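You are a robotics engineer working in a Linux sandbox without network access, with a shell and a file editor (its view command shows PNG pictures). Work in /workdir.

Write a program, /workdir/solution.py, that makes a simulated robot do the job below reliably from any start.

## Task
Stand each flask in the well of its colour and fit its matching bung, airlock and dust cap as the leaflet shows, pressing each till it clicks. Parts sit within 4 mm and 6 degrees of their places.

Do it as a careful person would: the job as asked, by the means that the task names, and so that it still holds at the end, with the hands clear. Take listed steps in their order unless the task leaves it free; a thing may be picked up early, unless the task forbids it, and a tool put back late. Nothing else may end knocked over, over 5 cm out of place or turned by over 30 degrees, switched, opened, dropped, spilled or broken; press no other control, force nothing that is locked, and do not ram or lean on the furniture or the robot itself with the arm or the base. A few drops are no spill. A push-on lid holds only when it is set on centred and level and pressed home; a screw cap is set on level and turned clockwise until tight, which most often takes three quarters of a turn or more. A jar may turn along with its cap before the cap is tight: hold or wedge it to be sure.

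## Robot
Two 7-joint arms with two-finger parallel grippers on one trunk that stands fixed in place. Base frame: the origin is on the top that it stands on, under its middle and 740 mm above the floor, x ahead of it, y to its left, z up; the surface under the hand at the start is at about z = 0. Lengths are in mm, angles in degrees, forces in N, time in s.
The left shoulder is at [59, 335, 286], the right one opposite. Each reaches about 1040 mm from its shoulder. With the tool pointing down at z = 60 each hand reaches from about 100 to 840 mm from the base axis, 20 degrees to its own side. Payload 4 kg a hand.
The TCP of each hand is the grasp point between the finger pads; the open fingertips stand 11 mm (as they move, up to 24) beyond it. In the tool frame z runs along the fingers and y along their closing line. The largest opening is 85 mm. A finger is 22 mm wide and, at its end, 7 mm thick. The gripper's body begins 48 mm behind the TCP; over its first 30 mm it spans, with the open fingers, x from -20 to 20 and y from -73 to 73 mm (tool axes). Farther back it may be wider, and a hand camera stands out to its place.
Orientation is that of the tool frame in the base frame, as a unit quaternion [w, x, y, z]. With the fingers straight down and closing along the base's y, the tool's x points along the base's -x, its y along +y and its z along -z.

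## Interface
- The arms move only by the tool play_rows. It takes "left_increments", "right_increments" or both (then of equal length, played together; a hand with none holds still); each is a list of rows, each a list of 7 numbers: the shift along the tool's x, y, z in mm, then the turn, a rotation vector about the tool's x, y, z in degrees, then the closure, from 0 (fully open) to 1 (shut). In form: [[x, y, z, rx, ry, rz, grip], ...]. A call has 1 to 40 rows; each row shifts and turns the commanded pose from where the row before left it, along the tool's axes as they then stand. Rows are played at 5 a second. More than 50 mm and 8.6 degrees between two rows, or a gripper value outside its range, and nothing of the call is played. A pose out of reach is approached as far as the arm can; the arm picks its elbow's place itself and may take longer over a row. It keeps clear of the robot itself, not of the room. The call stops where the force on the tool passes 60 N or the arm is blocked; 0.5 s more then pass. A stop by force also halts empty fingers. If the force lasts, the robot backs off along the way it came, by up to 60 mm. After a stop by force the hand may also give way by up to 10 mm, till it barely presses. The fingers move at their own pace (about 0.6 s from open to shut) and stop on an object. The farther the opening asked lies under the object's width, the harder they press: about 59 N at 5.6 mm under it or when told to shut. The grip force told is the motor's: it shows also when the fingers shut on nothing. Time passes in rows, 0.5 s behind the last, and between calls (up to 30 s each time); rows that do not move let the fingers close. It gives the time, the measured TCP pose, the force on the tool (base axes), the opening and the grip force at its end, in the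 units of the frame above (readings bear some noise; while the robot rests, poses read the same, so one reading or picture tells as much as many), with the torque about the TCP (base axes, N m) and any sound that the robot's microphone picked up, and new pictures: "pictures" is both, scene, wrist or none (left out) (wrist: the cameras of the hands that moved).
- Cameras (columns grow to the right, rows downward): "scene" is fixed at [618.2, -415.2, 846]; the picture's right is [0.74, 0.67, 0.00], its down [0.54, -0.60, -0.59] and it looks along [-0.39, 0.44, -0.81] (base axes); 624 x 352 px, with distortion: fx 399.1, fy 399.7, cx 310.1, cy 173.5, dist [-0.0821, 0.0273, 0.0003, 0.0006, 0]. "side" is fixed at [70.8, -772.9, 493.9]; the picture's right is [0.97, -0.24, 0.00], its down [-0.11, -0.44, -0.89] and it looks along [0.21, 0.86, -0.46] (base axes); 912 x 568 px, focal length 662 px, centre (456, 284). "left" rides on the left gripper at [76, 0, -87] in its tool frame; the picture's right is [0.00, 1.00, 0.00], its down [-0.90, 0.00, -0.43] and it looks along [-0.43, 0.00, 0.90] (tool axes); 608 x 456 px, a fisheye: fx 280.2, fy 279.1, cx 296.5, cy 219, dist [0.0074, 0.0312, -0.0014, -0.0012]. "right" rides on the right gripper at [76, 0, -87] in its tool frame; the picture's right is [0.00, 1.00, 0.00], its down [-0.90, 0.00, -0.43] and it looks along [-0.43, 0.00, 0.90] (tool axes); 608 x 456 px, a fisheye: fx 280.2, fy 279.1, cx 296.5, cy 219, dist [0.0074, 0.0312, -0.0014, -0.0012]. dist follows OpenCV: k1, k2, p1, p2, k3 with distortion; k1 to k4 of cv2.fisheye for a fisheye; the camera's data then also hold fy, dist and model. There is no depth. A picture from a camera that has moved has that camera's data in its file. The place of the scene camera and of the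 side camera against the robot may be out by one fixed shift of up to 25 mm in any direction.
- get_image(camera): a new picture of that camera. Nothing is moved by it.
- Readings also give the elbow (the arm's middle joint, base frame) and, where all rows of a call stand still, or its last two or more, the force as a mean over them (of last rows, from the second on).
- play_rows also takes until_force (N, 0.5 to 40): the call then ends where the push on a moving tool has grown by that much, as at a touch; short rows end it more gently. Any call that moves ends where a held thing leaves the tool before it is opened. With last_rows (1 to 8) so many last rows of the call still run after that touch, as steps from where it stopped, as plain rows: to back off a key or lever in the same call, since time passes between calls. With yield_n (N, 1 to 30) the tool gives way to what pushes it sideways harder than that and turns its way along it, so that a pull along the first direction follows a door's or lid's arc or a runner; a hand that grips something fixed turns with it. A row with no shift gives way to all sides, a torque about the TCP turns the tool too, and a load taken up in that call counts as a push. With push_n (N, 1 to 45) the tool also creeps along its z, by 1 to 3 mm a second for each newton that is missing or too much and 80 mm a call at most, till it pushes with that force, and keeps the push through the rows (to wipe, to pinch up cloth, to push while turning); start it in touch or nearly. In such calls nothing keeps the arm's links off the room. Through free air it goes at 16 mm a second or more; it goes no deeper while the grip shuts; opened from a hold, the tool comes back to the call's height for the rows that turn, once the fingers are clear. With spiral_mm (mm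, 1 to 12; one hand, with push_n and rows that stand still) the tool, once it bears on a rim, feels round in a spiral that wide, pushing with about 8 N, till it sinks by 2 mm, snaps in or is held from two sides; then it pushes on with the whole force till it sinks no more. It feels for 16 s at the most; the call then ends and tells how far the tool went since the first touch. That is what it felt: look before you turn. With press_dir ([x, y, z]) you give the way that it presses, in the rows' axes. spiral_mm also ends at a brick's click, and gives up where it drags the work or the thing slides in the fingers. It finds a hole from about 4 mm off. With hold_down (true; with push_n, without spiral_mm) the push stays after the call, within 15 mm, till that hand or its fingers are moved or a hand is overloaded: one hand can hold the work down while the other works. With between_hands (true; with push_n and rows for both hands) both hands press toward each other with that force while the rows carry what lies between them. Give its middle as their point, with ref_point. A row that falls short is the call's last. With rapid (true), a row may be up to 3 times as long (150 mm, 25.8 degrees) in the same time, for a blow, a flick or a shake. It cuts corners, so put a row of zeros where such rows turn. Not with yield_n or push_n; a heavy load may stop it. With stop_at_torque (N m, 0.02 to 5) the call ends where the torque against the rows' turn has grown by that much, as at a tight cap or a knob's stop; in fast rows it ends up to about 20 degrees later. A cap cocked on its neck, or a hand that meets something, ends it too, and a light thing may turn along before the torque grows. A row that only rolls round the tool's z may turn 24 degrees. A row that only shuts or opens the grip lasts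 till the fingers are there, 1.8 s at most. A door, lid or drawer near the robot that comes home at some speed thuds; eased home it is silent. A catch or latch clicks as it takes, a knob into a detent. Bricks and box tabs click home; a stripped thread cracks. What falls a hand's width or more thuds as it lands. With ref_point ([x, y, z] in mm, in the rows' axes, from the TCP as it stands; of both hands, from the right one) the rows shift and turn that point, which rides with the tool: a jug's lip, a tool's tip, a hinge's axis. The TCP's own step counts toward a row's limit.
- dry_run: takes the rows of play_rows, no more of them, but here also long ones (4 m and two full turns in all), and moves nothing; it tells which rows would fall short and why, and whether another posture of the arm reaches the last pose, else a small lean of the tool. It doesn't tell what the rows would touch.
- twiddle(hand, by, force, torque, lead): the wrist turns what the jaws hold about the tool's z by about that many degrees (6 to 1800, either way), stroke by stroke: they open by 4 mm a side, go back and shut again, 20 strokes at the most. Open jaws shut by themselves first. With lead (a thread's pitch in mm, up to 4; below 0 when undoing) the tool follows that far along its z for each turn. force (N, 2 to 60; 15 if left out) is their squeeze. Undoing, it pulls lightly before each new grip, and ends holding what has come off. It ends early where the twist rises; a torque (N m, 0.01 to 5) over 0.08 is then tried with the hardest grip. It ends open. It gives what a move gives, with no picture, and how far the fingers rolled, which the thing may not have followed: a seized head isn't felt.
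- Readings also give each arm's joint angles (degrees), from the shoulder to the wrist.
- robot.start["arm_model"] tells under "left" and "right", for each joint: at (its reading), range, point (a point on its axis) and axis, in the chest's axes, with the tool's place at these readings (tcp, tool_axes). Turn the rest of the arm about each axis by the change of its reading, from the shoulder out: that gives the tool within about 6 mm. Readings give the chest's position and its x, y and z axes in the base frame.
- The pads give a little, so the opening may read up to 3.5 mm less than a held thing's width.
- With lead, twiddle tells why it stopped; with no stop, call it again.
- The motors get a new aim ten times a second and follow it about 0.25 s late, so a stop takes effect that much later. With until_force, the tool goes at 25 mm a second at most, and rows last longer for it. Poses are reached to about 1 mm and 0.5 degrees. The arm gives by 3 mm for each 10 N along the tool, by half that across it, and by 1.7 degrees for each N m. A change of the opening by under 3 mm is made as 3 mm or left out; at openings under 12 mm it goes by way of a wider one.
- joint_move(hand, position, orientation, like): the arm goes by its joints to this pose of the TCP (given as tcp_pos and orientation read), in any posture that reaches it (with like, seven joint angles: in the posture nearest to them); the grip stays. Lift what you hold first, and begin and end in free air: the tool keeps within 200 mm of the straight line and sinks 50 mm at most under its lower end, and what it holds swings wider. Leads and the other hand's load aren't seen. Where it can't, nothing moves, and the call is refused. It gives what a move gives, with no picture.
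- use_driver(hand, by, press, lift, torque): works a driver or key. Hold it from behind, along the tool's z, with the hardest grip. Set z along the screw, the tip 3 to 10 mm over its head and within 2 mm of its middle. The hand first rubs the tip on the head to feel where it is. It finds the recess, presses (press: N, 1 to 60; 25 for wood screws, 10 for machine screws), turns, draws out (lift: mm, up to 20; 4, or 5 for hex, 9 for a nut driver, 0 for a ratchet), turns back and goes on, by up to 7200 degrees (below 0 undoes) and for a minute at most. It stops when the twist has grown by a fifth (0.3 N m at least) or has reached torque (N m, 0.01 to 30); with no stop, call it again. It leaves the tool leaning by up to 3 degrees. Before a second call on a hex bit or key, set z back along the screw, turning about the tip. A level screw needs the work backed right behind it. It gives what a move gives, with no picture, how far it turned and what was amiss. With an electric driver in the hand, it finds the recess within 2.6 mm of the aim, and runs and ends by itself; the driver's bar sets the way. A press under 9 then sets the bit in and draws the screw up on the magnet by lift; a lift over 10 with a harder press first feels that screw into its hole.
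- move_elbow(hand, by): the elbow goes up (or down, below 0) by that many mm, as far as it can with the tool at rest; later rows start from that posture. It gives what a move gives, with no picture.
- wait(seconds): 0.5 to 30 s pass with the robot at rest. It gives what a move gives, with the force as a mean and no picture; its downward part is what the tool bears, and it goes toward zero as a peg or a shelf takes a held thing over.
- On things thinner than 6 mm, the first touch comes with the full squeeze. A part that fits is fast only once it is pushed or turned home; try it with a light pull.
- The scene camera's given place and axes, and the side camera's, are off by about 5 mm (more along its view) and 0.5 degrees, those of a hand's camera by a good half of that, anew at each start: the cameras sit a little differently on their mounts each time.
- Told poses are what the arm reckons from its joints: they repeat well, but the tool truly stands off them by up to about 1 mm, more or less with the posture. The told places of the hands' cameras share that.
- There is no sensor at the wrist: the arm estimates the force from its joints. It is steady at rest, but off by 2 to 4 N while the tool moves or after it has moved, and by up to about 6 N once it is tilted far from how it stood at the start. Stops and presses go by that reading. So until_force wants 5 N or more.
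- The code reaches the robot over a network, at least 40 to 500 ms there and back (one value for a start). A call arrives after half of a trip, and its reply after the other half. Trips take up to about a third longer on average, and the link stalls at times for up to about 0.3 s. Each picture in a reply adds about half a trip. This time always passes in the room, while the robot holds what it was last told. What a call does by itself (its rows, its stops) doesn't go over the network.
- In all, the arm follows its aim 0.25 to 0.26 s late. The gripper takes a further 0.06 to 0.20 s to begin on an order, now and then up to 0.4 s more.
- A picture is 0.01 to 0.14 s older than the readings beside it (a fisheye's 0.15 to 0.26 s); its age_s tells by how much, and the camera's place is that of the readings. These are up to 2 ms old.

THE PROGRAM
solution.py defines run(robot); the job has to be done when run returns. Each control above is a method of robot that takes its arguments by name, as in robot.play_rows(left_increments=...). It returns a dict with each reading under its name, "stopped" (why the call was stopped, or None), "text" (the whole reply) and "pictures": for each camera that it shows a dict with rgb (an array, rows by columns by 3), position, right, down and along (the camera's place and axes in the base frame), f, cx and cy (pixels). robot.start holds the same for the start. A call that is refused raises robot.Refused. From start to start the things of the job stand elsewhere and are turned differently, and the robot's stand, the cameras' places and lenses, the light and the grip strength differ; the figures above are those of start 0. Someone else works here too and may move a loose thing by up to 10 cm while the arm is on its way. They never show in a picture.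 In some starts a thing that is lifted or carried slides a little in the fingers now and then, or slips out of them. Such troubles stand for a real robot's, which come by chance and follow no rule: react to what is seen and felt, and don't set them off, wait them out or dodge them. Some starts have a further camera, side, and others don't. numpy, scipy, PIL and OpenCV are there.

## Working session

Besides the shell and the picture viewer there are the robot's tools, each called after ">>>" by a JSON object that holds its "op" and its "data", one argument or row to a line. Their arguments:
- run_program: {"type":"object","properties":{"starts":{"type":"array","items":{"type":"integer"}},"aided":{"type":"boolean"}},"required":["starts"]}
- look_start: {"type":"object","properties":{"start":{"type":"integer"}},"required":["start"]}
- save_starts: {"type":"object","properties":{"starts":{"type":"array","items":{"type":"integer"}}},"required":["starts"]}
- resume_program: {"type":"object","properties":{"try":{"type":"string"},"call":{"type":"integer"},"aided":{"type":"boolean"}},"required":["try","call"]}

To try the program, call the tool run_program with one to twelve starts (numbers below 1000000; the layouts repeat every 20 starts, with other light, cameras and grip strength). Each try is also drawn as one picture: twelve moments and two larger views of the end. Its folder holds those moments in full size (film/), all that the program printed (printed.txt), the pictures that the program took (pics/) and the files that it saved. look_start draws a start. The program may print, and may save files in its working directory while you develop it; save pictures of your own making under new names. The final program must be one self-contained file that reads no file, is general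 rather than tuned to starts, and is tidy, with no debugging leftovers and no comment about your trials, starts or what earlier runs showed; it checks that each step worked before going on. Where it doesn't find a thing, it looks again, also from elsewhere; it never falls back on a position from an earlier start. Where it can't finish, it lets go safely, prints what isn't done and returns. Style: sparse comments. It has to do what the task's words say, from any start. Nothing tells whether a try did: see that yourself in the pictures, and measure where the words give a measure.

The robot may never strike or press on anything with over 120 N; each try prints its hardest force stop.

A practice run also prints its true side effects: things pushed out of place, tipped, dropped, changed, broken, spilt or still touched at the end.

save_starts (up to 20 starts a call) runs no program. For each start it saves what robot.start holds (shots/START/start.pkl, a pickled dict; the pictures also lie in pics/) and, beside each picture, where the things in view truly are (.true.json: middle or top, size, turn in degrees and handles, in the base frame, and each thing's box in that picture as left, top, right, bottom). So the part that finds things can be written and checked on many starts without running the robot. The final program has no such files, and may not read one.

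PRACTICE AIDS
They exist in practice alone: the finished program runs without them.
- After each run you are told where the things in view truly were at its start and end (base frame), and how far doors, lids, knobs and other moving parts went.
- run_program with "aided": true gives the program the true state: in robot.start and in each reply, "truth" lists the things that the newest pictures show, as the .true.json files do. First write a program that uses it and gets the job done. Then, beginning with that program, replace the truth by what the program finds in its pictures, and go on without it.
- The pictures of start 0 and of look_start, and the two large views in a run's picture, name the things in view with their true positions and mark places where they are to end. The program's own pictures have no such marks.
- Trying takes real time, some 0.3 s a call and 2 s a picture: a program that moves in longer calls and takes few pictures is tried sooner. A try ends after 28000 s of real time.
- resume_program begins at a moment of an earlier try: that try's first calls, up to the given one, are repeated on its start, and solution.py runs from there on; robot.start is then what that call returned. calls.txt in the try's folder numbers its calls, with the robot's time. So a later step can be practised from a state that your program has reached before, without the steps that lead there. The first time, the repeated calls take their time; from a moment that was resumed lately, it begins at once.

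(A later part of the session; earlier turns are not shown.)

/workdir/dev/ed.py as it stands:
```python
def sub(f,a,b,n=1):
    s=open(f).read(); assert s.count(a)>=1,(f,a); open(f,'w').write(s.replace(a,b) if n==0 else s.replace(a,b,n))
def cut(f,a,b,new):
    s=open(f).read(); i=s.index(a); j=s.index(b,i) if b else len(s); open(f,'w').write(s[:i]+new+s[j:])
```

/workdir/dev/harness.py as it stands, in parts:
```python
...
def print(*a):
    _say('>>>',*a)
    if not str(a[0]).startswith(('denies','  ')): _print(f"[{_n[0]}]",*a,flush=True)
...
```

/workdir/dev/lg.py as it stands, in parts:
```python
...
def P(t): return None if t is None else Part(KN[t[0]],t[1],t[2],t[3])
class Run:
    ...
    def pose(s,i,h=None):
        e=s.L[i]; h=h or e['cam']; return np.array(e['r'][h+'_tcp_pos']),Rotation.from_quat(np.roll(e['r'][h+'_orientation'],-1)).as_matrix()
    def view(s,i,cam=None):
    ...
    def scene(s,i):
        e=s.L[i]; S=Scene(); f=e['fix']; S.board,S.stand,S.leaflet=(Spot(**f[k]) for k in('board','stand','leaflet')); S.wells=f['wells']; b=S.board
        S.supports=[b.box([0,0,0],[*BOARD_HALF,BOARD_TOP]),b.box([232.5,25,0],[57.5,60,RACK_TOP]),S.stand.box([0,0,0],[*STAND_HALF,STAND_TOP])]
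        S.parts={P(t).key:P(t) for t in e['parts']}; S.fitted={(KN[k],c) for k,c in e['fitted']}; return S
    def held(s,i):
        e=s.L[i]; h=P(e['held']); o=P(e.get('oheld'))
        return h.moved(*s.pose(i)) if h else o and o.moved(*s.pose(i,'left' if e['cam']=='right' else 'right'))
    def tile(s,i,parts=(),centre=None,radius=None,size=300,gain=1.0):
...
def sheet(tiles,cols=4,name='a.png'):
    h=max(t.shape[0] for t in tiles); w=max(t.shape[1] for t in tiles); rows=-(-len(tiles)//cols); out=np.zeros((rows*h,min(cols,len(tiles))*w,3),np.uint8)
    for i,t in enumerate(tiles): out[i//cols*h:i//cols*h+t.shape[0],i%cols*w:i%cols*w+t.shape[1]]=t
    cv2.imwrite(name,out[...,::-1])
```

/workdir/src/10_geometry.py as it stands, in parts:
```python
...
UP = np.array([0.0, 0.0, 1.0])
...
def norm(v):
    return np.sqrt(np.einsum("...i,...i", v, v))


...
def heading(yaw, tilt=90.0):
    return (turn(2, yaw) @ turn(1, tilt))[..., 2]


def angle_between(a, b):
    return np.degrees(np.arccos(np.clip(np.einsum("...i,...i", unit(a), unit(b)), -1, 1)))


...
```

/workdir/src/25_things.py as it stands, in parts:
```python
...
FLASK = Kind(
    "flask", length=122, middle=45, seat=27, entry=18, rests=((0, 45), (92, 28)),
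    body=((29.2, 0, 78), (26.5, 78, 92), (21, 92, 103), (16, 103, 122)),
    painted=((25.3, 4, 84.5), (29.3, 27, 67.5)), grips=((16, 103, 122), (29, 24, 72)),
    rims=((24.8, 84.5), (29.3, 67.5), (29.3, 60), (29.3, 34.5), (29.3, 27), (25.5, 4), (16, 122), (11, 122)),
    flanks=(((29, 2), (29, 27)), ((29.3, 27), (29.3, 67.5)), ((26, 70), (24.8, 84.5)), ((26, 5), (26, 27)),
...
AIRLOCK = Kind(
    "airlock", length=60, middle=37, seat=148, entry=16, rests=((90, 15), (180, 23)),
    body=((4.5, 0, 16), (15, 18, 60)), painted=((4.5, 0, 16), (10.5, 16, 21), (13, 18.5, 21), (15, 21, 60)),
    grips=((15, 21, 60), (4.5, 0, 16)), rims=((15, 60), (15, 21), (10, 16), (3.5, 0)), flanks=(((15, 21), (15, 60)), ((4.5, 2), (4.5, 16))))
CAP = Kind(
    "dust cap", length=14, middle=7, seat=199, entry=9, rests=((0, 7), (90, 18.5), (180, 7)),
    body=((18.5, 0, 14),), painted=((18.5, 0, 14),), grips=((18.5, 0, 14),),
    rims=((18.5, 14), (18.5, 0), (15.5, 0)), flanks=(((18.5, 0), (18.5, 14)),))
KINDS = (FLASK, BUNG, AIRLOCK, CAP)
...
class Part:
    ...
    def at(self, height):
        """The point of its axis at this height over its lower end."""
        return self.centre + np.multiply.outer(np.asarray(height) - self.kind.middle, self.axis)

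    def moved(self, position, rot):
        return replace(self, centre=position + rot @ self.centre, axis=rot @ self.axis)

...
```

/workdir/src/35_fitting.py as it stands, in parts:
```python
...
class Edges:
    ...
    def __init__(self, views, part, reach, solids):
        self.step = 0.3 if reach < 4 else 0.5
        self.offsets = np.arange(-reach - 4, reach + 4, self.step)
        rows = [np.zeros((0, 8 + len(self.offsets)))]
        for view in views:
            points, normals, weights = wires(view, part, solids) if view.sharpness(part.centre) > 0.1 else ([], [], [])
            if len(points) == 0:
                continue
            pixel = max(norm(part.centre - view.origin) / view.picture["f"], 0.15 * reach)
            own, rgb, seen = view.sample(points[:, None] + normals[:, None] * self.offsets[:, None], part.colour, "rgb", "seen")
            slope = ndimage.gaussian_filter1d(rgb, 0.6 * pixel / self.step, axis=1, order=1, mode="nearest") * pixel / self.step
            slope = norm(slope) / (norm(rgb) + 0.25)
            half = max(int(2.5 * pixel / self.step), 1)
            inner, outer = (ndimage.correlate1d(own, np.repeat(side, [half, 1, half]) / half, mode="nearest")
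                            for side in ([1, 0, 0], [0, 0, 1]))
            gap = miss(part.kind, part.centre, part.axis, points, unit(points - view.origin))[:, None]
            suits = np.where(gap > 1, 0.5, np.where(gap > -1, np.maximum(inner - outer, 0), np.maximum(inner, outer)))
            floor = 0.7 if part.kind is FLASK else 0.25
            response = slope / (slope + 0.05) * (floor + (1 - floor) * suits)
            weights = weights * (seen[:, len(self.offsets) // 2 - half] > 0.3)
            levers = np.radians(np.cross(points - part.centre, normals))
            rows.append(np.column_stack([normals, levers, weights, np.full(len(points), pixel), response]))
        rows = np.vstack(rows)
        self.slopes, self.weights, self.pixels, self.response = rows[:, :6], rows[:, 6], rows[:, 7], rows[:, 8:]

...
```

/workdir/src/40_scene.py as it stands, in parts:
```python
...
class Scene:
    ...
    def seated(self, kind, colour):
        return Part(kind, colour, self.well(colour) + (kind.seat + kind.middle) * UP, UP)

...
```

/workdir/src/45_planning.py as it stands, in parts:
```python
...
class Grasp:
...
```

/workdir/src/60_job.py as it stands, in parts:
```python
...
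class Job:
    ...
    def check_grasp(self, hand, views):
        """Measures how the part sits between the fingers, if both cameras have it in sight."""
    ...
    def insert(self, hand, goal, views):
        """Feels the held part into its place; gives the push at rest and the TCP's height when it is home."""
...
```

```bash
cd /workdir && python3 dev/stats.py 022; for s in 47 77 64 42 53; do echo "=== $s"; grep -v "^\[[0-9]* [0-9]*s\] >>>   \|denies" runs/022_start$s/dbg.txt | grep -B4 -A3 "looking again" | cut -c1-200; done
```

```text
022_start42 bung [237 458s]     press False peak 50 at [ 1.  -1.  -2.4] w 30.8 44.6
022_start47 airlock [272 635s]   held #69 w29.1 f26.1 [387.  -55.6 248.4] t3 err [ 0.   0.4 -0.6] t0 change [-4.8  0.4  1.4] 2.4 deg flask at [ 1.2 -1.8]
022_start53 flask [46 131s]    ! play_rows None stopped in row 5 (right hand): the held thing left the tool; the commanded pose is now the measured one
022_start53 flask [86 199s]     lower True to [ 0.5  0.6 14.4] F [-0.9  2.2 -4.2]
022_start53 [179 352s] inspect yellow bung #50 [ 113.9 -108.6   13.4] t0 err [-0.1 -2.6 -0.6] t0
022_start53 bung [206 393s]     press False peak 32 at [ 1.7 -0.7 -4.4] w 30.4 40.9
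022_start53 dust cap [487 857s]   held #119 w37.2 f38.3 [339.8 -80.8 281.1] t1 err [-0.2 -3.8  0.1] t0 change [ 1.7 -0.4 -0.2] 0.5 deg flask at [1.3 0.1]
022_start53 dust cap [491 862s]   held #121 w37.2 f38.5 [341.3 -78.5 224.3] t0 err [ 0.3 -4.5  0.3] t1 change [ 0.1 -0.2 -0.2] 0.3 deg flask at [1.3 0.1]
022_start53 dust cap [496 868s]     lower True to [0.2 0.2 9.8] F [-0.2  1.3  1.6]
022_start53 dust cap [499 869s]   held #123 w37.2 f38.3 [341.1 -77.4 224.6] t0 err [ 1.1 -3.4  0.6] t1 change [-0.8 -0.2  0.1] 0.1 deg flask at [1.3 0.1]
022_start53 dust cap [504 875s]     lower True to [ 0.6 -0.   9.3] F [-0.9  1.5  1.3]
022_start53 dust cap [507 876s]   held #125 w37.2 f38.4 [339.9 -79.9 225.3] t1 err [-0.1 -5.9  1.3] t3 change [ 2.2  0.9 -0.7] 0.8 deg flask at [1.3 0.1]
022_start53 dust cap [512 882s]     lower True to [ 2.6 -0.5 10.6] F [-0.6  1.2  1.3]
022_start53 dust cap [515 883s]   held #127 w37.2 f38.6 [343.5 -78.4 224.3] t1 err [-0.5 -6.4  1.3] t2 change [ 0.4 -0.2 -0.2] 0.9 deg flask at [1.3 0.1]
022_start53 dust cap [520 889s]     lower True to [-1.6 -0.2 10.5] F [0.1 1.7 1.5]
022_start53 dust cap [523 890s]   held #129 w37.2 f39.1 [338.9 -78.4 224.3] t1 err [-0.1 -5.4  1.3] t2 change [-0.3 -0.2 -0.2] 0.5 deg flask at [1.3 0.1]
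022_start53 dust cap [528 896s]     lower True to [ 1.6  1.9 11.1] F [-0.6  2.2  1.6]
022_start53 dust cap [531 897s]   held #131 w37.2 f38.5 [342.4 -74.5 223.6] t0 err [ 0.4 -4.5  0.6] t1 change [-1.4 -0.1  0.6] 0.4 deg flask at [1.3 0.1]
022_start53 dust cap [574 964s]   held #140 w37.2 f41.9 [341.4   9.7 223. ] t1 err [-0.6 -0.3 -3. ] t0 change [-0.2  0.2  1.3] 0.0 deg flask at [1.  1.1]
022_start56 dust cap [517 952s]     lower True to [-1.   0.2  9.1] F [ 2.7 -1.4  1. ]
022_start64 airlock [386 762s]   set down green airlock [222. 272.  24.] [1. 0. 0.]
022_start77 airlock [382 781s]   set down yellow airlock [233. 214.  24.] [1. 0. 0.]
flask     inspect sd [0.4 0.9 0.4 0. ] score>= 0.45 held mean [0.3 0.2 0.5 0.1] sd [0.4 0.7 0.4 0.7] touch [-0.1  0.7 14.4] press []
bung      inspect sd [0.7 0.8 0.5 0.3] score>= 0.56 held mean [ 0.1 -0.2  0.3  0.1] sd [0.7 0.7 0.5 0.5] touch [0.2 1.4 3.2] press [14.  30.  50.  -4.4  0.  13.1]
airlock   inspect sd [0.9 0.8 0.2 0.6] score>= 0.47 held mean [-0.   0.2 -0.2  0.1] sd [0.6 1.  0.6 1.1] touch [-0.1  1.2  2.5] press [14.  25.  38.  -1.6 -0.2  0.9]
dust cap  inspect sd [0.7 0.8 0.4 1.2] score>= 0.54 held mean [ 0.1 -0.7 -0.4 -0.1] sd [0.6 1.8 0.9 1.1] touch [-1.   1.4 11.1] press [14.  21.  32.  -2.2 -0.2  1.7]
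=== 47
[427 939s]     press True peak 22 at [ 1.  -0.6 -0.3] w 36.9 42.6
[440 963s] inspect yellow dust cap #106 [ 193.7 -187.3   15.7] t0 err [-0.3  0.7 -0.3] t0
[440 963s]   pick left w37 slant 0 tilt 0 open 53 cost 11.2
[443 970s]   refined [ 193.6 -187.5   15.4] t0 err [-0.4  0.5 -0.6] t0 [-0.1 -0.1 -0.3]
[446 978s] >>> the fingers missed the yellow dust cap; looking again
[458 1006s] stock 12 cpu 49
[465 1024s] inspect red dust cap #113 [ 113.1 -114.9    6.9] t0 err [ 0.1  0.1 -0.1] t0
[465 1024s]   pick left w37 slant 0 tilt 0 open 53 cost 9.5
=== 77
[281 557s]     press True peak 37 at [-0.5  0.4 -0.1] w 30.1 47.3
[294 581s] inspect red airlock #76 [ 280.9 -326.9   14.7] t90 err [ 0.9  1.1 -0.3] t90
[294 581s]   pick left w30 slant -90 tilt 15 open 46 cost 11.8
[297 588s]   refined [ 281.  -327.3   14.4] t90 err [ 1.   0.7 -0.6] t90 [ 0.1 -0.4 -0.3]
[301 597s] >>> the fingers missed the red airlock; looking again
[313 623s] stock 12 cpu 37
[321 643s] inspect red airlock #84 [ 314.6 -371.3   14.7] t90 err [ 0.6  0.7 -0.3] t90
[321 643s]   pick right w30 slant 105 tilt 21 open 46 cost 12.4
=== 64
[168 357s]     press True peak 14 at [0.9 1.6 0.1] w 30.8 52.3
[180 375s] inspect red bung #49 [151.3  94.8  22.4] t0 err [ 0.3 -0.2 -0.6] t0
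[180 375s]   pick right w31 slant 0 tilt 0 open 47 cost 9.7
[183 381s]   refined [151.4  94.7  22.3] t0 err [ 0.4 -0.3 -0.7] t0 [ 0.1 -0.1 -0. ]
[186 388s] >>> the fingers missed the red bung; looking again
[195 404s]    refused joint_move was refused: it found no way there; nothing moved [ 83.   1. -33.  61.  41. 104.  31.] [ 97. -38. 615.]
[196 406s]    refused joint_move was refused: it found no way there; nothing moved [ 83.   1. -33.  61.  41. 104.  31.] [ 97. -38. 615.]
[197 407s]    refused joint_move was refused: it found no way there; nothing moved [ 83.   1. -33.  61.  41. 104.  31.] [ 97. -38. 615.]
[198 409s] >>> the left arm was held up; looking again
[205 424s]     posture off [ 13.   0.  15. 134. -28.  66. -42.] [ 24.  -0.  27. 134. -28.  66. -42.]
[206 424s] stock 12 cpu 28
[211 432s] inspect yellow bung #59 [ 72.  -56.1  13.6] t0 err [ 0.  -0.1 -0.4] t0
=== 42
[164 328s]     press True peak 33 at [1.1 1.5 0.5] w 30.8 44.3
[176 350s] inspect green bung #49 [312.7 181.8  22.6] t0 err [-0.3 -0.2 -0.4] t0
[176 350s]   pick right w31 slant 0 tilt 0 open 47 cost 10.7
[180 361s]   refined [313.  182.   22.7] t0 err [ 0.  -0.  -0.3] t0 [0.3 0.2 0.1]
[185 371s] >>> the fingers missed the green bung; looking again
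[197 394s] stock 12 cpu 27
[203 407s] inspect yellow bung #56 [ 245.4 -186.6   22.5] t0 err [ 0.4 -0.6 -0.5] t0
[203 407s]   pick left w31 slant 0 tilt 0 open 47 cost 9.6
=== 53
[36 110s] inspect green flask #13 [ 92.6 144.3  27.4] t92 err [-0.4  0.3  0.4] t92
[36 110s]   pick right w58 slant 45 tilt 47 open 74 cost 12.3
[41 122s]   refined [ 92.5 144.7  27.2] t92 err [-0.5  0.7  0.2] t92 [-0.1  0.4 -0.2]
[46 131s]    ! play_rows None stopped in row 5 (right hand): the held thing left the tool; the commanded pose is now the measured one
[46 131s] >>> the green flask left the fingers; looking again
[60 160s] stock 12 cpu 18
[64 167s] inspect red flask #20 [392.3 224.6  70.1] t0 err [ 0.3 -1.4  0.1] t0
[64 167s]   pick left w32 slant 0 tilt 0 open 48 cost 8.6
```

```bash
cd /workdir && sed -n '/^\[47[0-9] /,/^\[540 /p' runs/022_start53/dbg.txt | cut -c1-170 | head -60; sed -n 40,48p runs/022_start53/calls.txt | cut -c1-200; cat > dev/t.py <<'E'
from lg import *
R=Run('022_start53')
T=[]
for i in (119,120,121,122,127,128):
    h=R.held(i); T.append(R.tile(i,[h],h.centre,60,380))
sheet(T+[R.tile(120,size=285),R.tile(122,size=285)],4)
E
OMP_NUM_THREADS=1 python3 dev/t.py
```

```text
[475 835s] >>>        dust cap [(0, 55, 0.9, 0.45), (180, 66, 0.9, 0.4), (0, -37, 0.9, 0.4), (174, 109, 0.9, 0.32)]
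[475 835s] >>>        dust cap [(0, 57, 0.9, 0.45), (180, 66, 0.9, 0.4), (0, 21, 0.9, 0.39), (174, 112, 0.9, 0.32)]
[475 835s] >>>    seed red [235. -35.  16.] [('dust cap', 0.91)] dust cap 0.6
[475 835s] >>>    seed 0.61
[475 835s] inspect red dust cap #117 [234.3 -36.   15.6] t0 err [-0.7 -2.  -0.4] t0
[475 835s]   pick left w37 slant 0 tilt 0 open 53 cost 11.0
[478 840s] >>> denies red dust cap 0.91
[478 840s]   refined [234.3 -36.   15.2] t0 err [-0.7 -2.  -0.8] t0 [ 0.   0.  -0.4]
[487 857s] >>>   grasp scores [0.59, 0.56]
[487 857s]   held #119 w37.2 f38.3 [339.8 -80.8 281.1] t1 err [-0.2 -3.8  0.1] t0 change [ 1.7 -0.4 -0.2] 0.5 deg flask at [1.3 0.1]
[487 857s] >>> denies red airlock 0.76
[487 857s] >>>   aim [ 1.   0.4 -0.7]
[491 862s] >>>   grasp scores [0.54, 0.5]
[491 862s]   held #121 w37.2 f38.5 [341.3 -78.5 224.3] t0 err [ 0.3 -4.5  0.3] t1 change [ 0.1 -0.2 -0.2] 0.3 deg flask at [1.3 0.1]
[491 862s] >>>   aim [ 1.2  0.6 -0.8]
[496 868s]     lower True to [0.2 0.2 9.8] F [-0.2  1.3  1.6]
[499 869s] >>>   grasp scores [0.54, 0.49]
[499 869s]   held #123 w37.2 f38.3 [341.1 -77.4 224.6] t0 err [ 1.1 -3.4  0.6] t1 change [-0.8 -0.2  0.1] 0.1 deg flask at [1.3 0.1]
[499 869s] >>>   aim [ 1.1  1.1 -1. ]
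[504 875s]     lower True to [ 0.6 -0.   9.3] F [-0.9  1.5  1.3]
[507 876s] >>>   grasp scores [0.54, 0.48]
[507 876s]   held #125 w37.2 f38.4 [339.9 -79.9 225.3] t1 err [-0.1 -5.9  1.3] t3 change [ 2.2  0.9 -0.7] 0.8 deg flask at [1.3 0.1]
[507 876s] >>>   aim [ 1.1  0.9 -0.9]
[512 882s]     lower True to [ 2.6 -0.5 10.6] F [-0.6  1.2  1.3]
[515 883s] >>>   grasp scores [0.54, 0.49]
[515 883s]   held #127 w37.2 f38.6 [343.5 -78.4 224.3] t1 err [-0.5 -6.4  1.3] t2 change [ 0.4 -0.2 -0.2] 0.9 deg flask at [1.3 0.1]
[515 883s] >>>   aim [ 1.3  0.3 -0.7]
[520 889s]     lower True to [-1.6 -0.2 10.5] F [0.1 1.7 1.5]
[523 890s] >>>   grasp scores [0.54, 0.49]
[523 890s]   held #129 w37.2 f39.1 [338.9 -78.4 224.3] t1 err [-0.1 -5.4  1.3] t2 change [-0.3 -0.2 -0.2] 0.5 deg flask at [1.3 0.1]
[523 890s] >>>   aim [ 1.   1.1 -1. ]
[528 896s]     lower True to [ 1.6  1.9 11.1] F [-0.6  2.2  1.6]
[531 897s] >>>   grasp scores [0.53, 0.48]
[531 897s]   held #131 w37.2 f38.5 [342.4 -74.5 223.6] t0 err [ 0.4 -4.5  0.6] t1 change [-1.4 -0.1  0.6] 0.4 deg flask at [1.3 0.1]
[531 897s] >>>   aim [ 0.9  1.1 -1. ]
[536 904s]     lower True to [ 0.5 -4.   3.1] F [-0.1  1.4  1.2]
[544 912s]     press True peak 21 at [ 0.3 -4.8  1.7] w 37.2 38.6
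[548 915s] >>> denies red dust cap 0.66
[548 915s] >>> denies [0.47 0.17]
[555 931s] >>>        dust cap [(0, -148, 0.91, 0.45), (180, -59, 0.91, 0.44), (0, -35, 0.91, 0.35), (176, -34, 0.91, 0.34)]
[555 931s] >>>        dust cap [(0, -151, 0.91, 0.45), (180, -58, 0.91, 0.45), (0, -46, 0.91, 0.35), (175, -39, 0.91, 0.34)]
[555 931s] >>>    seed green [ 217. -240.   16.] [('dust cap', 0.91)] dust cap 0.61
[555 931s] >>>    seed 0.61
[555 931s] inspect green dust cap #136 [ 219.1 -241.    15.8] t0 err [ 2.1 -1.  -0.2] t0
[555 931s]   pick left w37 slant 0 tilt 0 open 53 cost 12.0
[559 941s] >>> denies green dust cap 0.83
[559 941s]   refined [ 217.1 -241.    15.7] t0 err [ 0.1 -1.  -0.3] t0 [-2.  -0.  -0.1]
[569 959s] >>>   grasp scores [0.54, 0.53]
[569 959s]   held #138 w37.2 f42.3 [339.4   9.6 278.9] t0 err [-0.6 -0.4 -2.1] t1 change [0.8 0.8 1.9] 0.0 deg flask at [1.  1.1]
[569 959s] >>> denies green airlock 0.75
[569 959s] >>>   aim [ 1.2  0.3 -1.2]
[574 964s] >>>   grasp scores [0.55, 0.52]
[574 964s]   held #140 w37.2 f41.9 [341.4   9.7 223. ] t1 err [-0.6 -0.3 -3. ] t0 change [-0.2  0.2  1.3] 0.0 deg flask at [1.  1.1]
[574 964s] >>>   aim [ 1.6  1.3 -0.6]
[579 971s]     lower True to [-0.1 -1.1 -1. ] F [-2.5  1.7  7.4]
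[586 978s]     press True peak 23 at [-0.1 -1.2 -2.2] w 37.2 42.2
[590 982s] >>> denies green dust cap 0.71
[602 1007s] >>> All parts are fitted.
[602 1007s] >>> end real 1148 cpu 55
40 122.4 s play_rows
41 122.5 s get_image
42 126.4 s play_rows
43 127.4 s play_rows
44 128.4 s play_rows
45 129.6 s play_rows
46 131.2 s play_rows
47 132.6 s play_rows
48 135.9 s joint_move
```

View /workdir/a.png

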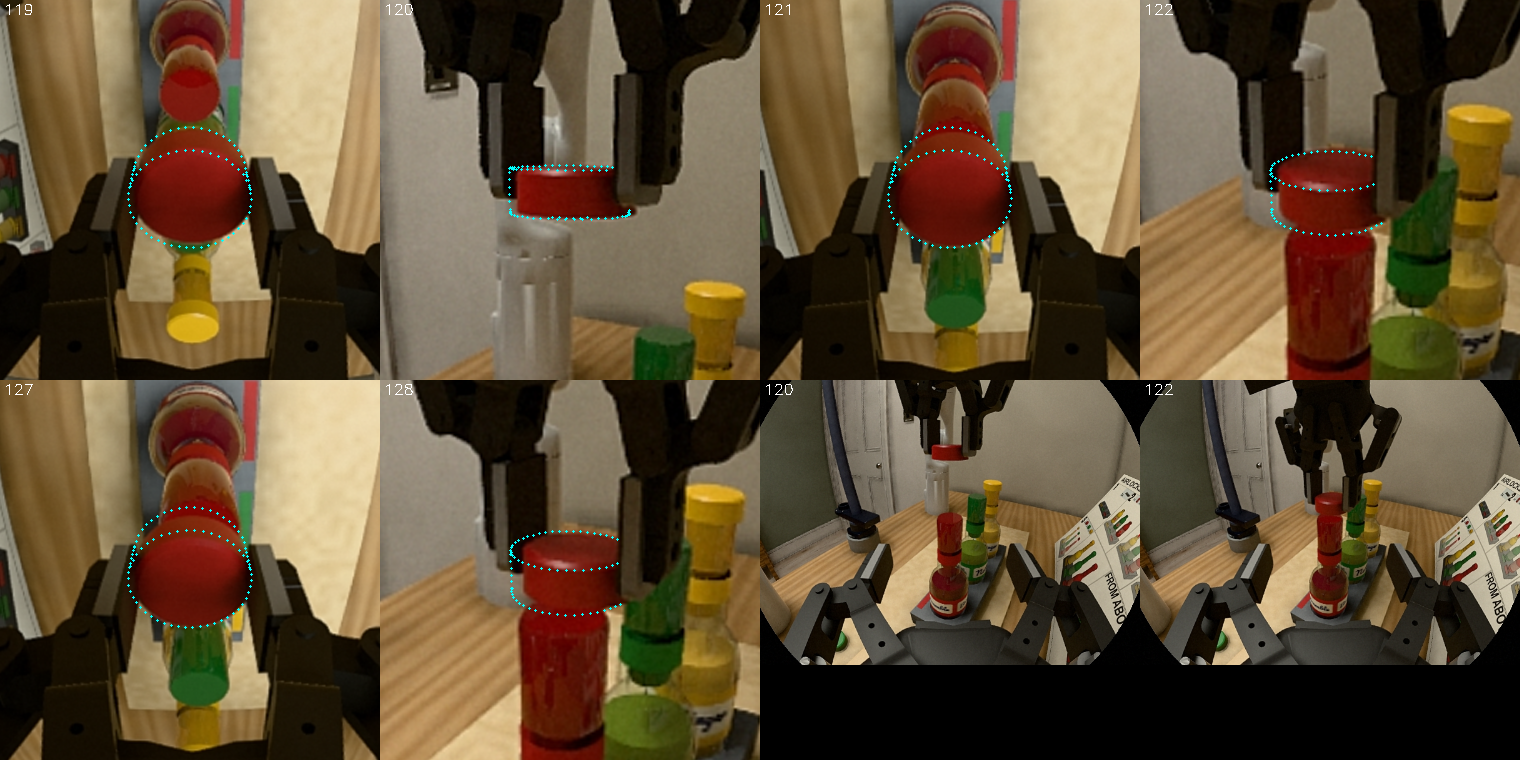

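```bash
cd /workdir && cat > dev/evalh.py <<'E'
"""in-hand fit from disturbed guesses: evalh.py runglob..."""
from lg import *
import types
E=collections.defaultdict(list); rnd=np.random.default_rng(0)
for d in sorted(sum([glob.glob(f'runs/{a}*') for a in sys.argv[1:] if a[0]!='-'],[])):
    R=Run(d[5:])
    for i in range(len(R.L)-1):
        a,b=R.L[i],R.L[i+1]
        if b['n']!=a['n']+1 or a['cam']==b['cam'] or not(a['held'] or a['oheld']) or not b['truth']: continue
        name='left' if (a['held'] is not None)==(a['cam']=='left') else 'right'
        g=P(a['held'] or a['oheld']); pos,rot=R.pose(i,name); S=R.scene(i); V=[R.view(i),R.view(i+1)]
        if rnd.random()<.5 and '-all' not in sys.argv: continue
        h=g.moved(pos,rot); T=[t for t in b['truth'] if t['name'].endswith(g.kind.name)]
        if not T: continue
        t=min(T,key=lambda t:norm(h.at(g.kind.length/2)-t['centre']))
        if norm(h.at(g.kind.length/2)-t['centre'])>12: continue
        g=replace(g,centre=g.centre+((t['centre']-h.at(g.kind.length/2))@rot)*[1,0,1])
        g=replace(g,centre=g.centre+heading(rnd.uniform(0,360))[[0,2,1]]*rnd.uniform(1,5))
        hand=types.SimpleNamespace(held=g.moved(pos,rot),rot=rot,position=pos,grasp=Grasp(g,0,0))
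        Job.check_grasp(types.SimpleNamespace(scene=S),hand,V); f=hand.grasp.part.moved(pos,rot)
        e=f.at(g.kind.length/2)-t['centre']; E[g.kind.name].append([norm(e[:2]),abs(e[2]),abs(angle_between(f.axis,UP)-t['tilt'])])
        if norm(e[:2])>3: print(d[5:],i,g,e.round(1))
np.set_printoptions(precision=2,suppress=True)
for k,v in E.items(): print(k.ljust(9),len(v),'rms',np.sqrt(np.mean(np.square(v),0)),'p90',np.percentile(v,90,axis=0),'>2mm',np.mean(np.array(v)[:,0]>2).round(2))
E
cat > /tmp/eh.sh <<'E'
cd /workdir; export OMP_NUM_THREADS=1; python3 dev/evalh.py 022 > /tmp/c1.txt 2>&1 & python3 dev/evalh.py 021 020 > /tmp/c2.txt 2>&1; wait; cat /tmp/c1.txt /tmp/c2.txt
E
time bash /tmp/eh.sh
```

```text
022_start53 119 red dust cap [-0.4 -4.1  0.1]
022_start53 121 red dust cap [ 0.6 -3.9  0.4]
022_start53 123 red dust cap [ 0.5 -5.1  1.1]
022_start53 127 red dust cap [ 0.1 -3.2  0.4]
022_start53 131 red dust cap [ 0.6 -3.6  0.4]
flask     32 rms [0.83 0.7  0.58] p90 [1.34 1.04 0.87] >2mm 0.0
bung      31 rms [1.02 0.93 0.48] p90 [1.52 1.3  0.72] >2mm 0.03
airlock   33 rms [1.24 0.67 0.94] p90 [1.81 1.06 1.63] >2mm 0.06
dust cap  33 rms [1.92 1.09 0.99] p90 [3.6  1.43 1.32] >2mm 0.21
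020_start25 71 yellow bung [-0.2  3.4 -2. ]
020_start26 68 yellow bung [ 3.7 -0.4 -2.2]
020_start28 73 yellow airlock [ 2.   2.6 -1.5]
020_start28 75 yellow airlock [ 2.3  2.4 -2.2]
021_start44 105 yellow dust cap [ 2.9 -1.  -1.8]
021_start44 111 yellow dust cap [-0.6  3.3  2. ]
021_start54 113 green dust cap [-2.2  3.9 -0.8]
flask     49 rms [0.65 0.73 0.62] p90 [0.91 1.14 0.88] >2mm 0.0
bung      40 rms [1.36 1.05 0.41] p90 [2.21 1.63 0.58] >2mm 0.15
airlock   42 rms [1.23 0.95 1.01] p90 [1.68 1.69 1.71] >2mm 0.07
dust cap  45 rms [1.42 1.19 1.06] p90 [2.17 1.8  1.4 ] >2mm 0.16
real	0m25.665s
user	0m42.828s
sys	0m2.726s
```

```bash
cd /workdir && cp src/35_fitting.py /tmp/35.bak && python3 - <<'E'
import sys; sys.path.insert(0,'dev')
from ed import *
sub('src/35_fitting.py','weights = weights * (seen[:, len(self.offsets) // 2 - half] > 0.3)','weights = weights * (seen[:, :len(self.offsets) // 2].max(1) > 0.3)')
E
bash /tmp/eh.sh | grep -v _start; cat > dev/t.py <<'E'
from lg import *
R=Run('022_start53'); print(R.L[119]['mount'],R.L[120]['mount'])
T=[]
for i in (119,121):
  h=R.held(i); t=min([t for t in R.L[i+1]['truth'] if 'cap' in t['name']],key=lambda t:norm(h.centre-t['centre'])); h=replace(h,centre=np.array(t['centre']))
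  a=min([t for t in R.L[i+1]['truth'] if t['name']=='airlock'],key=lambda t:norm(h.centre-t['centre'])); a=Part(AIRLOCK,'red',a['centre']+7*UP,UP)
  for j in (i,i+1): T.append(R.tile(j,[h,a],h.centre-20*UP,60,380))
sheet(T,4)
E
OMP_NUM_THREADS=1 python3 dev/t.py
```

```text
flask     32 rms [0.81 0.71 0.58] p90 [1.34 1.08 0.79] >2mm 0.0
bung      31 rms [1.06 0.93 0.5 ] p90 [1.59 1.33 0.73] >2mm 0.03
airlock   33 rms [1.24 0.66 0.95] p90 [1.81 1.06 1.63] >2mm 0.06
dust cap  33 rms [1.84 1.07 0.96] p90 [3.71 1.42 1.14] >2mm 0.18
flask     49 rms [0.65 0.72 0.63] p90 [0.9  1.13 0.87] >2mm 0.0
bung      40 rms [1.35 1.06 0.4 ] p90 [2.22 1.63 0.55] >2mm 0.15
airlock   42 rms [1.23 0.95 1.01] p90 [1.68 1.69 1.71] >2mm 0.07
dust cap  45 rms [1.42 1.19 1.08] p90 [2.14 1.81 1.45] >2mm 0.13
[ 0.18052914  1.08797298  2.61107906 -0.32976354  0.27090294  0.12653519] [-1.62184349  0.10919305 -0.36800479  0.05775473 -0.11197739 -0.01463008]
```

View /workdir/a.png

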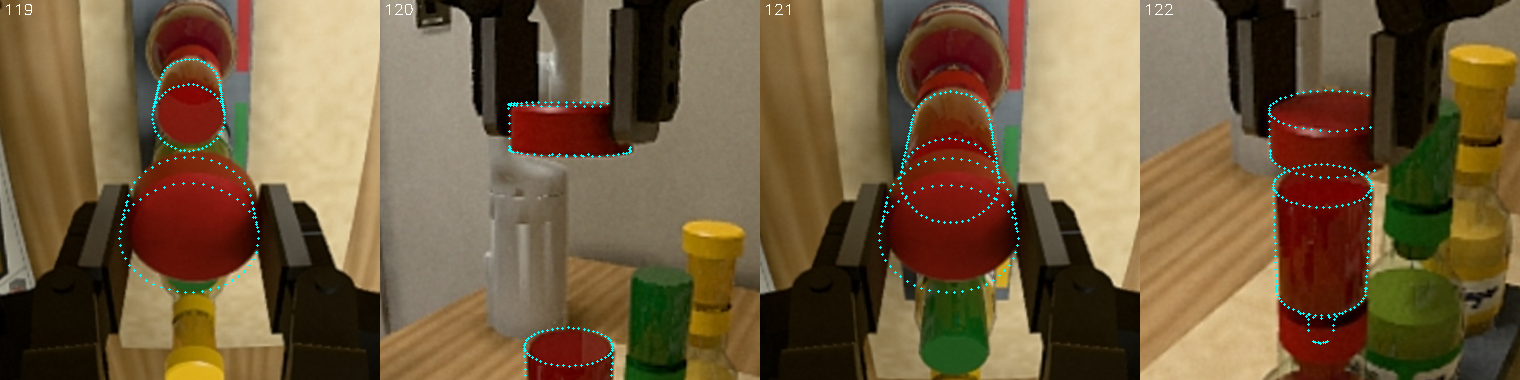

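```bash
cd /workdir && cat > dev/evalh.py <<'E'
"""in-hand fit from disturbed guesses: evalh.py runglob..."""
from lg import *
import types
E=collections.defaultdict(list); rnd=np.random.default_rng(0)
for d in sorted(sum([glob.glob(f'runs/{a}*') for a in sys.argv[1:] if a[0]!='-'],[])):
    R=Run(d[5:])
    for i in range(len(R.L)-1):
        a,b=R.L[i],R.L[i+1]
        if b['n']!=a['n']+1 or a['cam']==b['cam'] or not(a['held'] or a['oheld']) or not b['truth']: continue
        name='left' if (a['held'] is not None)==(a['cam']=='left') else 'right'
        g=P(a['held'] or a['oheld']); pos,rot=R.pose(i,name); S=R.scene(i); V=[R.view(i),R.view(i+1)]; own=int(a['cam']!=name)
        if g.kind is FLASK: continue
        h=g.moved(pos,rot); T=[t for t in b['truth'] if t['name'].endswith(g.kind.name)]
        goal=S.seated(*g.key)
        if not T or norm(h.centre-goal.centre)>35: continue
        t=min(T,key=lambda t:norm(h.at(g.kind.length/2)-t['centre']))
        if norm(h.at(g.kind.length/2)-t['centre'])>12: continue
        base=S.seated(KINDS[KINDS.index(g.kind)-1],g.colour)
        tb=min(b['truth'],key=lambda t:norm(base.at(base.kind.length/2)-t['centre']))
        g=replace(g,centre=g.centre+((t['centre']-h.at(g.kind.length/2))@rot)*[1,0,1])
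        g=replace(g,centre=g.centre+heading(rnd.uniform(0,360))[[0,2,1]]*rnd.uniform(0.5,4))
        for tag,v1,v2 in (('both',V,V),('watch',[V[1-own]],[V[1-own]]),('watch+both',[V[1-own]],V),('own',[V[own]],[V[own]])):
            hand=types.SimpleNamespace(held=g.moved(pos,rot),rot=rot,position=pos,grasp=Grasp(g,0,0)); J=types.SimpleNamespace(scene=S)
            Job.check_grasp(J,hand,v1); f=hand.held=hand.grasp.part.moved(pos,rot); hand.pose_for=lambda x:x
            aim=Job.aim(J,hand,v2,goal).centre-goal.centre
            e=f.at(g.kind.length/2)-t['centre']; eb=base.at(base.kind.length/2)+aim-tb['centre']
            E[g.kind.name,tag].append([norm(e[:2]),norm(eb[:2]),norm((e-eb)[:2]),abs((e-eb)[2]),abs(angle_between(f.axis,UP)-t['tilt'])])
np.set_printoptions(precision=2,suppress=True)
for k,v in E.items(): print(str(k).ljust(28),len(v),'rms',np.sqrt(np.mean(np.square(v),0)),'max',np.max(v,axis=0),'>2mm',np.mean(np.array(v)[:,2]>2).round(2))
E
time bash /tmp/eh.sh
```

```text
('bung', 'both')             27 rms [1.05 0.9  0.87 0.81 0.57] max [2.51 1.86 1.82 2.17 1.09] >2mm 0.0
('bung', 'watch')            27 rms [1.24 1.19 1.27 0.98 0.61] max [2.55 2.56 2.61 2.42 1.1 ] >2mm 0.04
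('bung', 'watch+both')       27 rms [1.24 0.9  1.21 0.71 0.61] max [2.55 1.68 2.06 1.82 1.1 ] >2mm 0.04
('bung', 'own')              27 rms [1.12 0.96 0.83 1.22 0.48] max [2.3  1.84 2.22 2.23 0.84] >2mm 0.04
('airlock', 'both')          27 rms [1.19 1.04 1.14 0.68 0.98] max [2.31 2.24 2.46 1.73 2.86] >2mm 0.04
('airlock', 'watch')         27 rms [1.48 0.94 1.48 0.71 0.69] max [2.87 1.54 3.04 1.66 1.68] >2mm 0.19
('airlock', 'watch+both')    27 rms [1.48 1.08 1.55 0.71 0.69] max [2.87 2.24 2.78 1.61 1.68] >2mm 0.26
('airlock', 'own')           27 rms [2.34 1.84 2.37 1.83 2.16] max [4.25 5.26 6.97 4.27 8.84] >2mm 0.26
('dust cap', 'both')         33 rms [1.77 1.18 2.3  0.98 1.1 ] max [4.29 2.28 5.34 1.99 3.3 ] >2mm 0.33
('dust cap', 'watch')        33 rms [0.96 1.1  1.6  1.48 4.22] max [ 1.87  1.83  3.17  7.66 23.33] >2mm 0.18
('dust cap', 'watch+both')   33 rms [0.96 1.17 1.5  1.68 4.22] max [ 1.87  1.96  2.7   8.86 23.33] >2mm 0.18
('dust cap', 'own')          33 rms [1.35 1.65 1.76 2.53 2.8 ] max [ 3.6   3.61  4.24  4.63 13.99] >2mm 0.21
('bung', 'both')             39 rms [1.14 0.81 1.13 0.98 0.64] max [3.14 1.51 3.94 3.55 2.69] >2mm 0.05
('bung', 'watch')            39 rms [1.78 1.4  2.01 2.47 1.23] max [ 7.53  3.05  7.28 13.36  6.13] >2mm 0.23
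('bung', 'watch+both')       39 rms [1.78 0.81 1.8  2.14 1.23] max [ 7.53  1.49  7.35 11.9   6.13] >2mm 0.13
('bung', 'own')              39 rms [1.02 0.85 0.96 0.98 0.62] max [1.7  1.67 1.68 2.22 2.66] >2mm 0.0
('airlock', 'both')          38 rms [1.26 0.84 1.28 0.91 1.13] max [3.27 1.69 3.37 3.   2.82] >2mm 0.05
('airlock', 'watch')         38 rms [1.47 1.05 1.7  1.06 0.9 ] max [2.94 2.51 3.54 3.18 2.82] >2mm 0.26
('airlock', 'watch+both')    38 rms [1.47 0.85 1.41 1.07 0.9 ] max [2.94 1.69 3.03 3.   2.82] >2mm 0.08
('airlock', 'own')           38 rms [2.44 1.75 2.32 1.81 3.57] max [ 9.87  6.08  6.24  4.35 18.55] >2mm 0.39
('dust cap', 'both')         38 rms [1.07 1.16 1.3  0.89 1.29] max [2.68 2.78 3.45 1.88 3.87] >2mm 0.16
('dust cap', 'watch')        38 rms [1.24 1.19 1.55 0.72 1.67] max [4.72 2.7  4.12 2.09 4.9 ] >2mm 0.18
('dust cap', 'watch+both')   38 rms [1.24 1.18 1.45 0.81 1.67] max [4.72 2.78 4.7  2.37 4.9 ] >2mm 0.08
('dust cap', 'own')          38 rms [1.34 1.31 1.58 2.13 1.43] max [3.92 2.41 3.6  4.28 3.87] >2mm 0.18
real	0m50.226s
user	1m22.026s
sys	0m6.148s
```

```bash
cd /workdir && cat > dev/t.py <<'E'
from lg import *
T=[]; rnd=np.random.default_rng(0)
for name in ('022_start50','022_start55','022_start51','022_start56'):
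  R=Run(name); k=0
  for i in range(len(R.L)-1):
    a,b=R.L[i],R.L[i+1]
    if b['n']!=a['n']+1 or a['cam']==b['cam'] or not(a['held'] or a['oheld']): continue
    h=R.held(i)
    if h.kind is not CAP or h.centre[2]<260 or k>=2: continue
    k+=1
    t=min([t for t in R.L[i+1]['truth'] if 'cap' in t['name']],key=lambda t:norm(h.centre-t['centre'])); h=replace(h,centre=np.array(t['centre']))
    for j in ((i,i+1) if a['held'] else (i+1,i)): T.append(R.tile(j,[h],h.centre,27,340,1.5))
sheet(T,4)
E
OMP_NUM_THREADS=1 python3 dev/t.py
```

```text
(no output)
```

View /workdir/a.png

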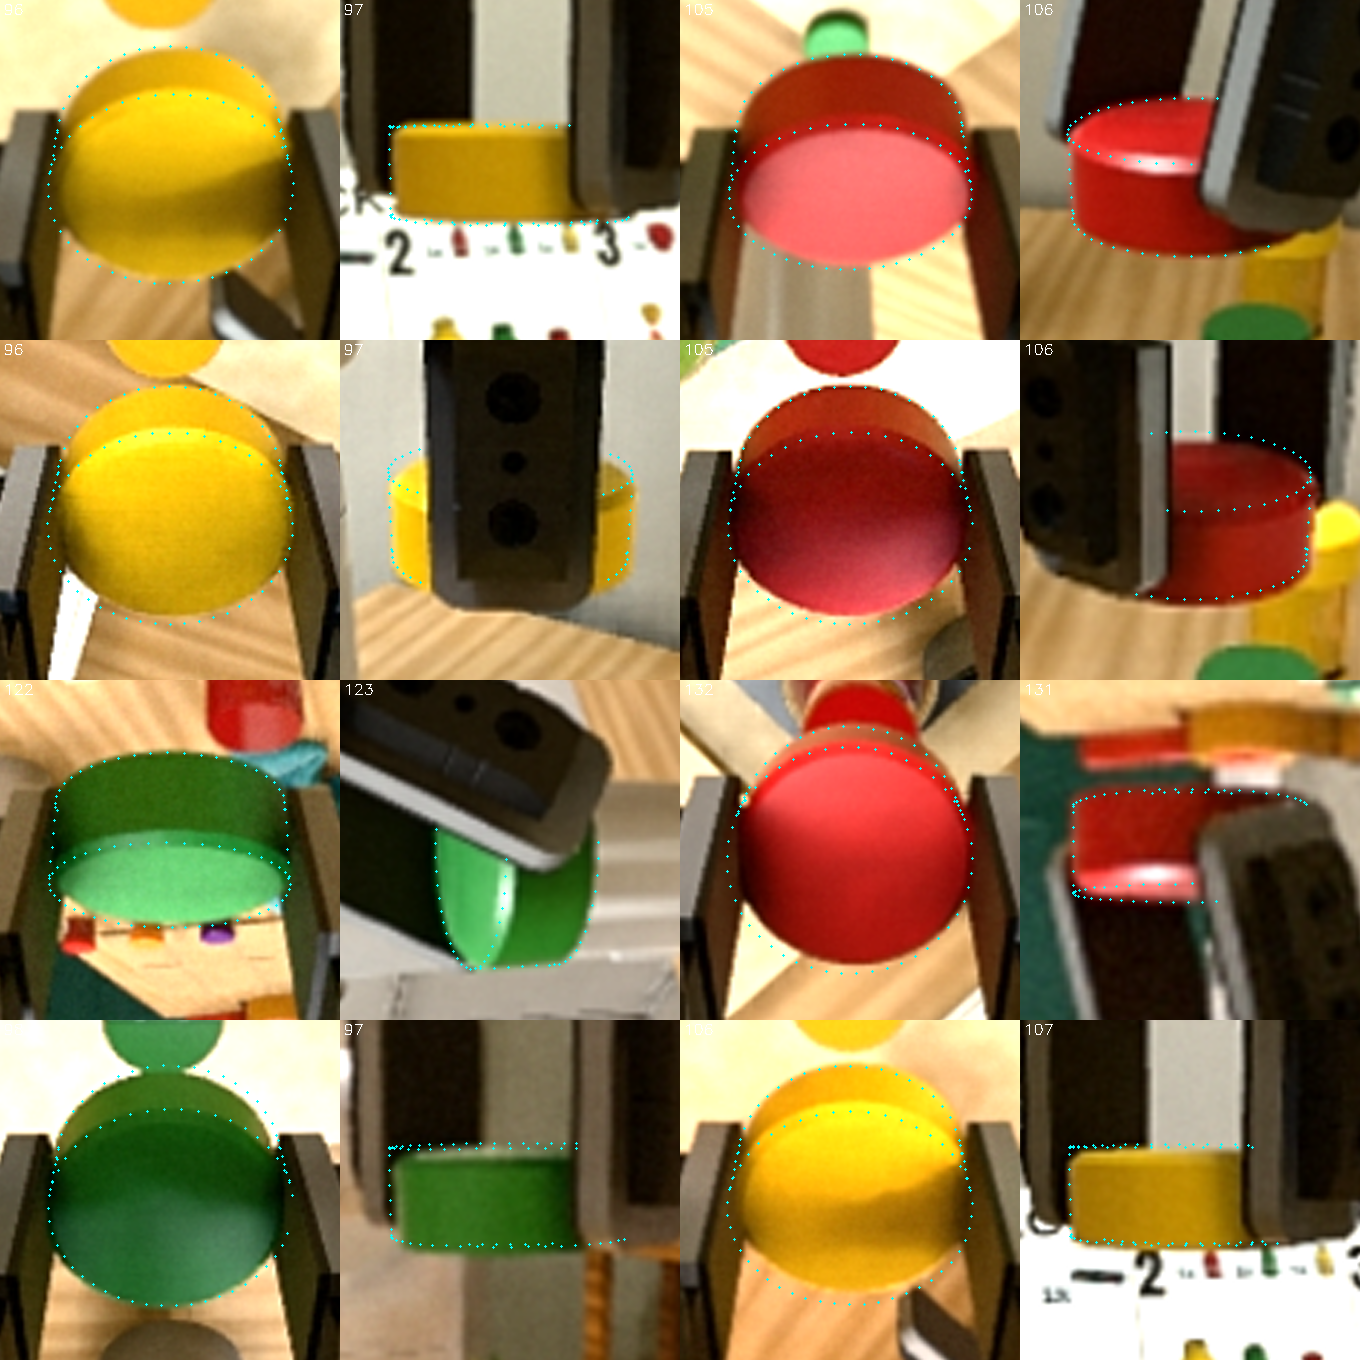

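```bash
cd /workdir && python3 - <<'E'
import sys; sys.path.insert(0,'dev')
from ed import *
sub('dev/evalh.py',"for tag,v1,v2 in (('both',V,V),('watch',[V[1-own]],[V[1-own]]),('watch+both',[V[1-own]],V),('own',[V[own]],[V[own]])):","for tag,v1,v2 in (('both',V,V),('own',[V[own]],[V[own]])):")
sub('dev/evalh.py',"-t['tilt'])])","-t['tilt']),*(e@rot),*((e-eb)@rot)])")
sub('dev/evalh.py',"'rms',np.sqrt(np.mean(np.square(v),0)),'max',np.max(v,axis=0),","'rms',np.sqrt(np.mean(np.square(v),0))[:5],'max',np.max(v,axis=0)[:5],'bias',np.mean(v,0)[5:],")
E
bash /tmp/eh.sh; python3 - <<'E'
import sys; sys.path.insert(0,'/workdir/dev')
from ed import *
sub('/workdir/src/25_things.py','''body=((18.5, 0, 14),), painted=((18.5, 0, 14),), grips=((18.5, 0, 14),),
    rims=((18.5, 14), (18.5, 0), (15.5, 0)), flanks=(((18.5, 0), (18.5, 14)),))''','''body=((18.5, 0, 14),), painted=((18.5, 0, 12.5), (17, 12.5, 14)), grips=((18.5, 0, 14),),
    rims=((17, 14), (18.5, 12.5), (18.5, 0), (15.5, 0)), flanks=(((18.5, 0), (18.5, 12.5)),))''')
E
bash /tmp/eh.sh | grep cap
```

```text
('bung', 'both')             27 rms [1.05 0.9  0.87 0.81 0.57] max [2.51 1.86 1.82 2.17 1.09] bias [ 0.21  0.25 -0.42  0.21  0.06 -0.14] >2mm 0.0
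('bung', 'own')              27 rms [1.12 0.96 0.83 1.22 0.48] max [2.3  1.84 2.22 2.23 0.84] bias [-0.43  0.44  0.58 -0.25  0.14  0.3 ] >2mm 0.04
('airlock', 'both')          27 rms [1.19 1.04 1.14 0.68 0.98] max [2.31 2.24 2.46 1.73 2.86] bias [-0.05  0.41 -0.2   0.03  0.3  -0.54] >2mm 0.04
('airlock', 'own')           27 rms [2.34 1.84 2.37 1.83 2.16] max [4.25 5.26 6.97 4.27 8.84] bias [-1.06  0.48  2.21 -0.92  0.3   1.73] >2mm 0.26
('dust cap', 'both')         33 rms [1.77 1.18 2.3  0.98 1.1 ] max [4.29 2.28 5.34 1.99 3.3 ] bias [ 0.98  0.13  0.56  1.19 -0.05  0.24] >2mm 0.33
('dust cap', 'own')          33 rms [1.35 1.65 1.76 2.53 2.8 ] max [ 3.6   3.61  4.24  4.63 13.99] bias [-0.1   0.46  2.47 -0.6  -0.    2.26] >2mm 0.21
('bung', 'both')             39 rms [1.14 0.81 1.13 0.98 0.64] max [3.14 1.51 3.94 3.55 2.69] bias [ 0.15  0.38 -0.13  0.02  0.23  0.16] >2mm 0.05
('bung', 'own')              39 rms [1.02 0.85 0.96 0.98 0.62] max [1.7  1.67 1.68 2.22 2.66] bias [-0.25  0.53  0.52 -0.22  0.23  0.26] >2mm 0.0
('airlock', 'both')          38 rms [1.26 0.84 1.28 0.91 1.13] max [3.27 1.69 3.37 3.   2.82] bias [-0.28  0.4  -0.3  -0.01  0.28 -0.67] >2mm 0.05
('airlock', 'own')           38 rms [2.44 1.75 2.32 1.81 3.57] max [ 9.87  6.08  6.24  4.35 18.55] bias [-1.02  0.49  2.03 -0.79  0.2   1.79] >2mm 0.39
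('dust cap', 'both')         38 rms [1.07 1.16 1.3  0.89 1.29] max [2.68 2.78 3.45 1.88 3.87] bias [0.19 0.44 0.87 0.4  0.03 0.58] >2mm 0.16
('dust cap', 'own')          38 rms [1.34 1.31 1.58 2.13 1.43] max [3.92 2.41 3.6  4.28 3.87] bias [-0.23  0.49  1.62  0.    0.02  1.58] >2mm 0.18
('dust cap', 'both')         33 rms [2.02 1.19 2.45 1.04 1.  ] max [4.96 2.22 5.37 2.31 3.45] bias [ 1.07  0.28 -0.4   1.29  0.15 -0.73] >2mm 0.36
('dust cap', 'own')          33 rms [1.42 1.58 1.63 1.03 1.09] max [4.76 3.21 3.67 2.32 3.5 ] bias [ 0.65  0.44  0.15  0.21  0.01 -0.05] >2mm 0.18
('dust cap', 'both')         38 rms [1.01 1.16 1.26 0.73 1.19] max [2.68 2.78 3.45 2.04 4.04] bias [ 0.02  0.4  -0.11  0.23  0.01 -0.4 ] >2mm 0.08
('dust cap', 'own')          38 rms [1.22 1.26 1.5  1.22 1.34] max [3.24 2.43 2.87 2.95 3.72] bias [ 0.44  0.49 -0.54  0.63  0.   -0.6 ] >2mm 0.18
```

```bash
cd /workdir && cat > dev/t.py <<'E'
from lg import *
T=[]; rnd=np.random.default_rng(0)
for name in ('022_start50','022_start55','022_start51'):
  R=Run(name); k=0
  for i in range(len(R.L)-1):
    a,b=R.L[i],R.L[i+1]
    if b['n']!=a['n']+1 or a['cam']==b['cam'] or not(a['held'] or a['oheld']): continue
    h=R.held(i)
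    if h.kind is not AIRLOCK or h.centre[2]<240 or k>=2: continue
    k+=1
    t=min([t for t in R.L[i+1]['truth'] if 'airlock'==t['name']],key=lambda t:norm(h.centre-t['centre'])); h=replace(h,centre=np.array(t['centre'])+7*UP,axis=UP)
    for j in ((i,i+1) if a['held'] else (i+1,i)): T.append(R.tile(j,[h],h.at(32),38,380,1.4))
sheet(T,4)
E
OMP_NUM_THREADS=1 python3 dev/t.py
```

```text
(no output)
```

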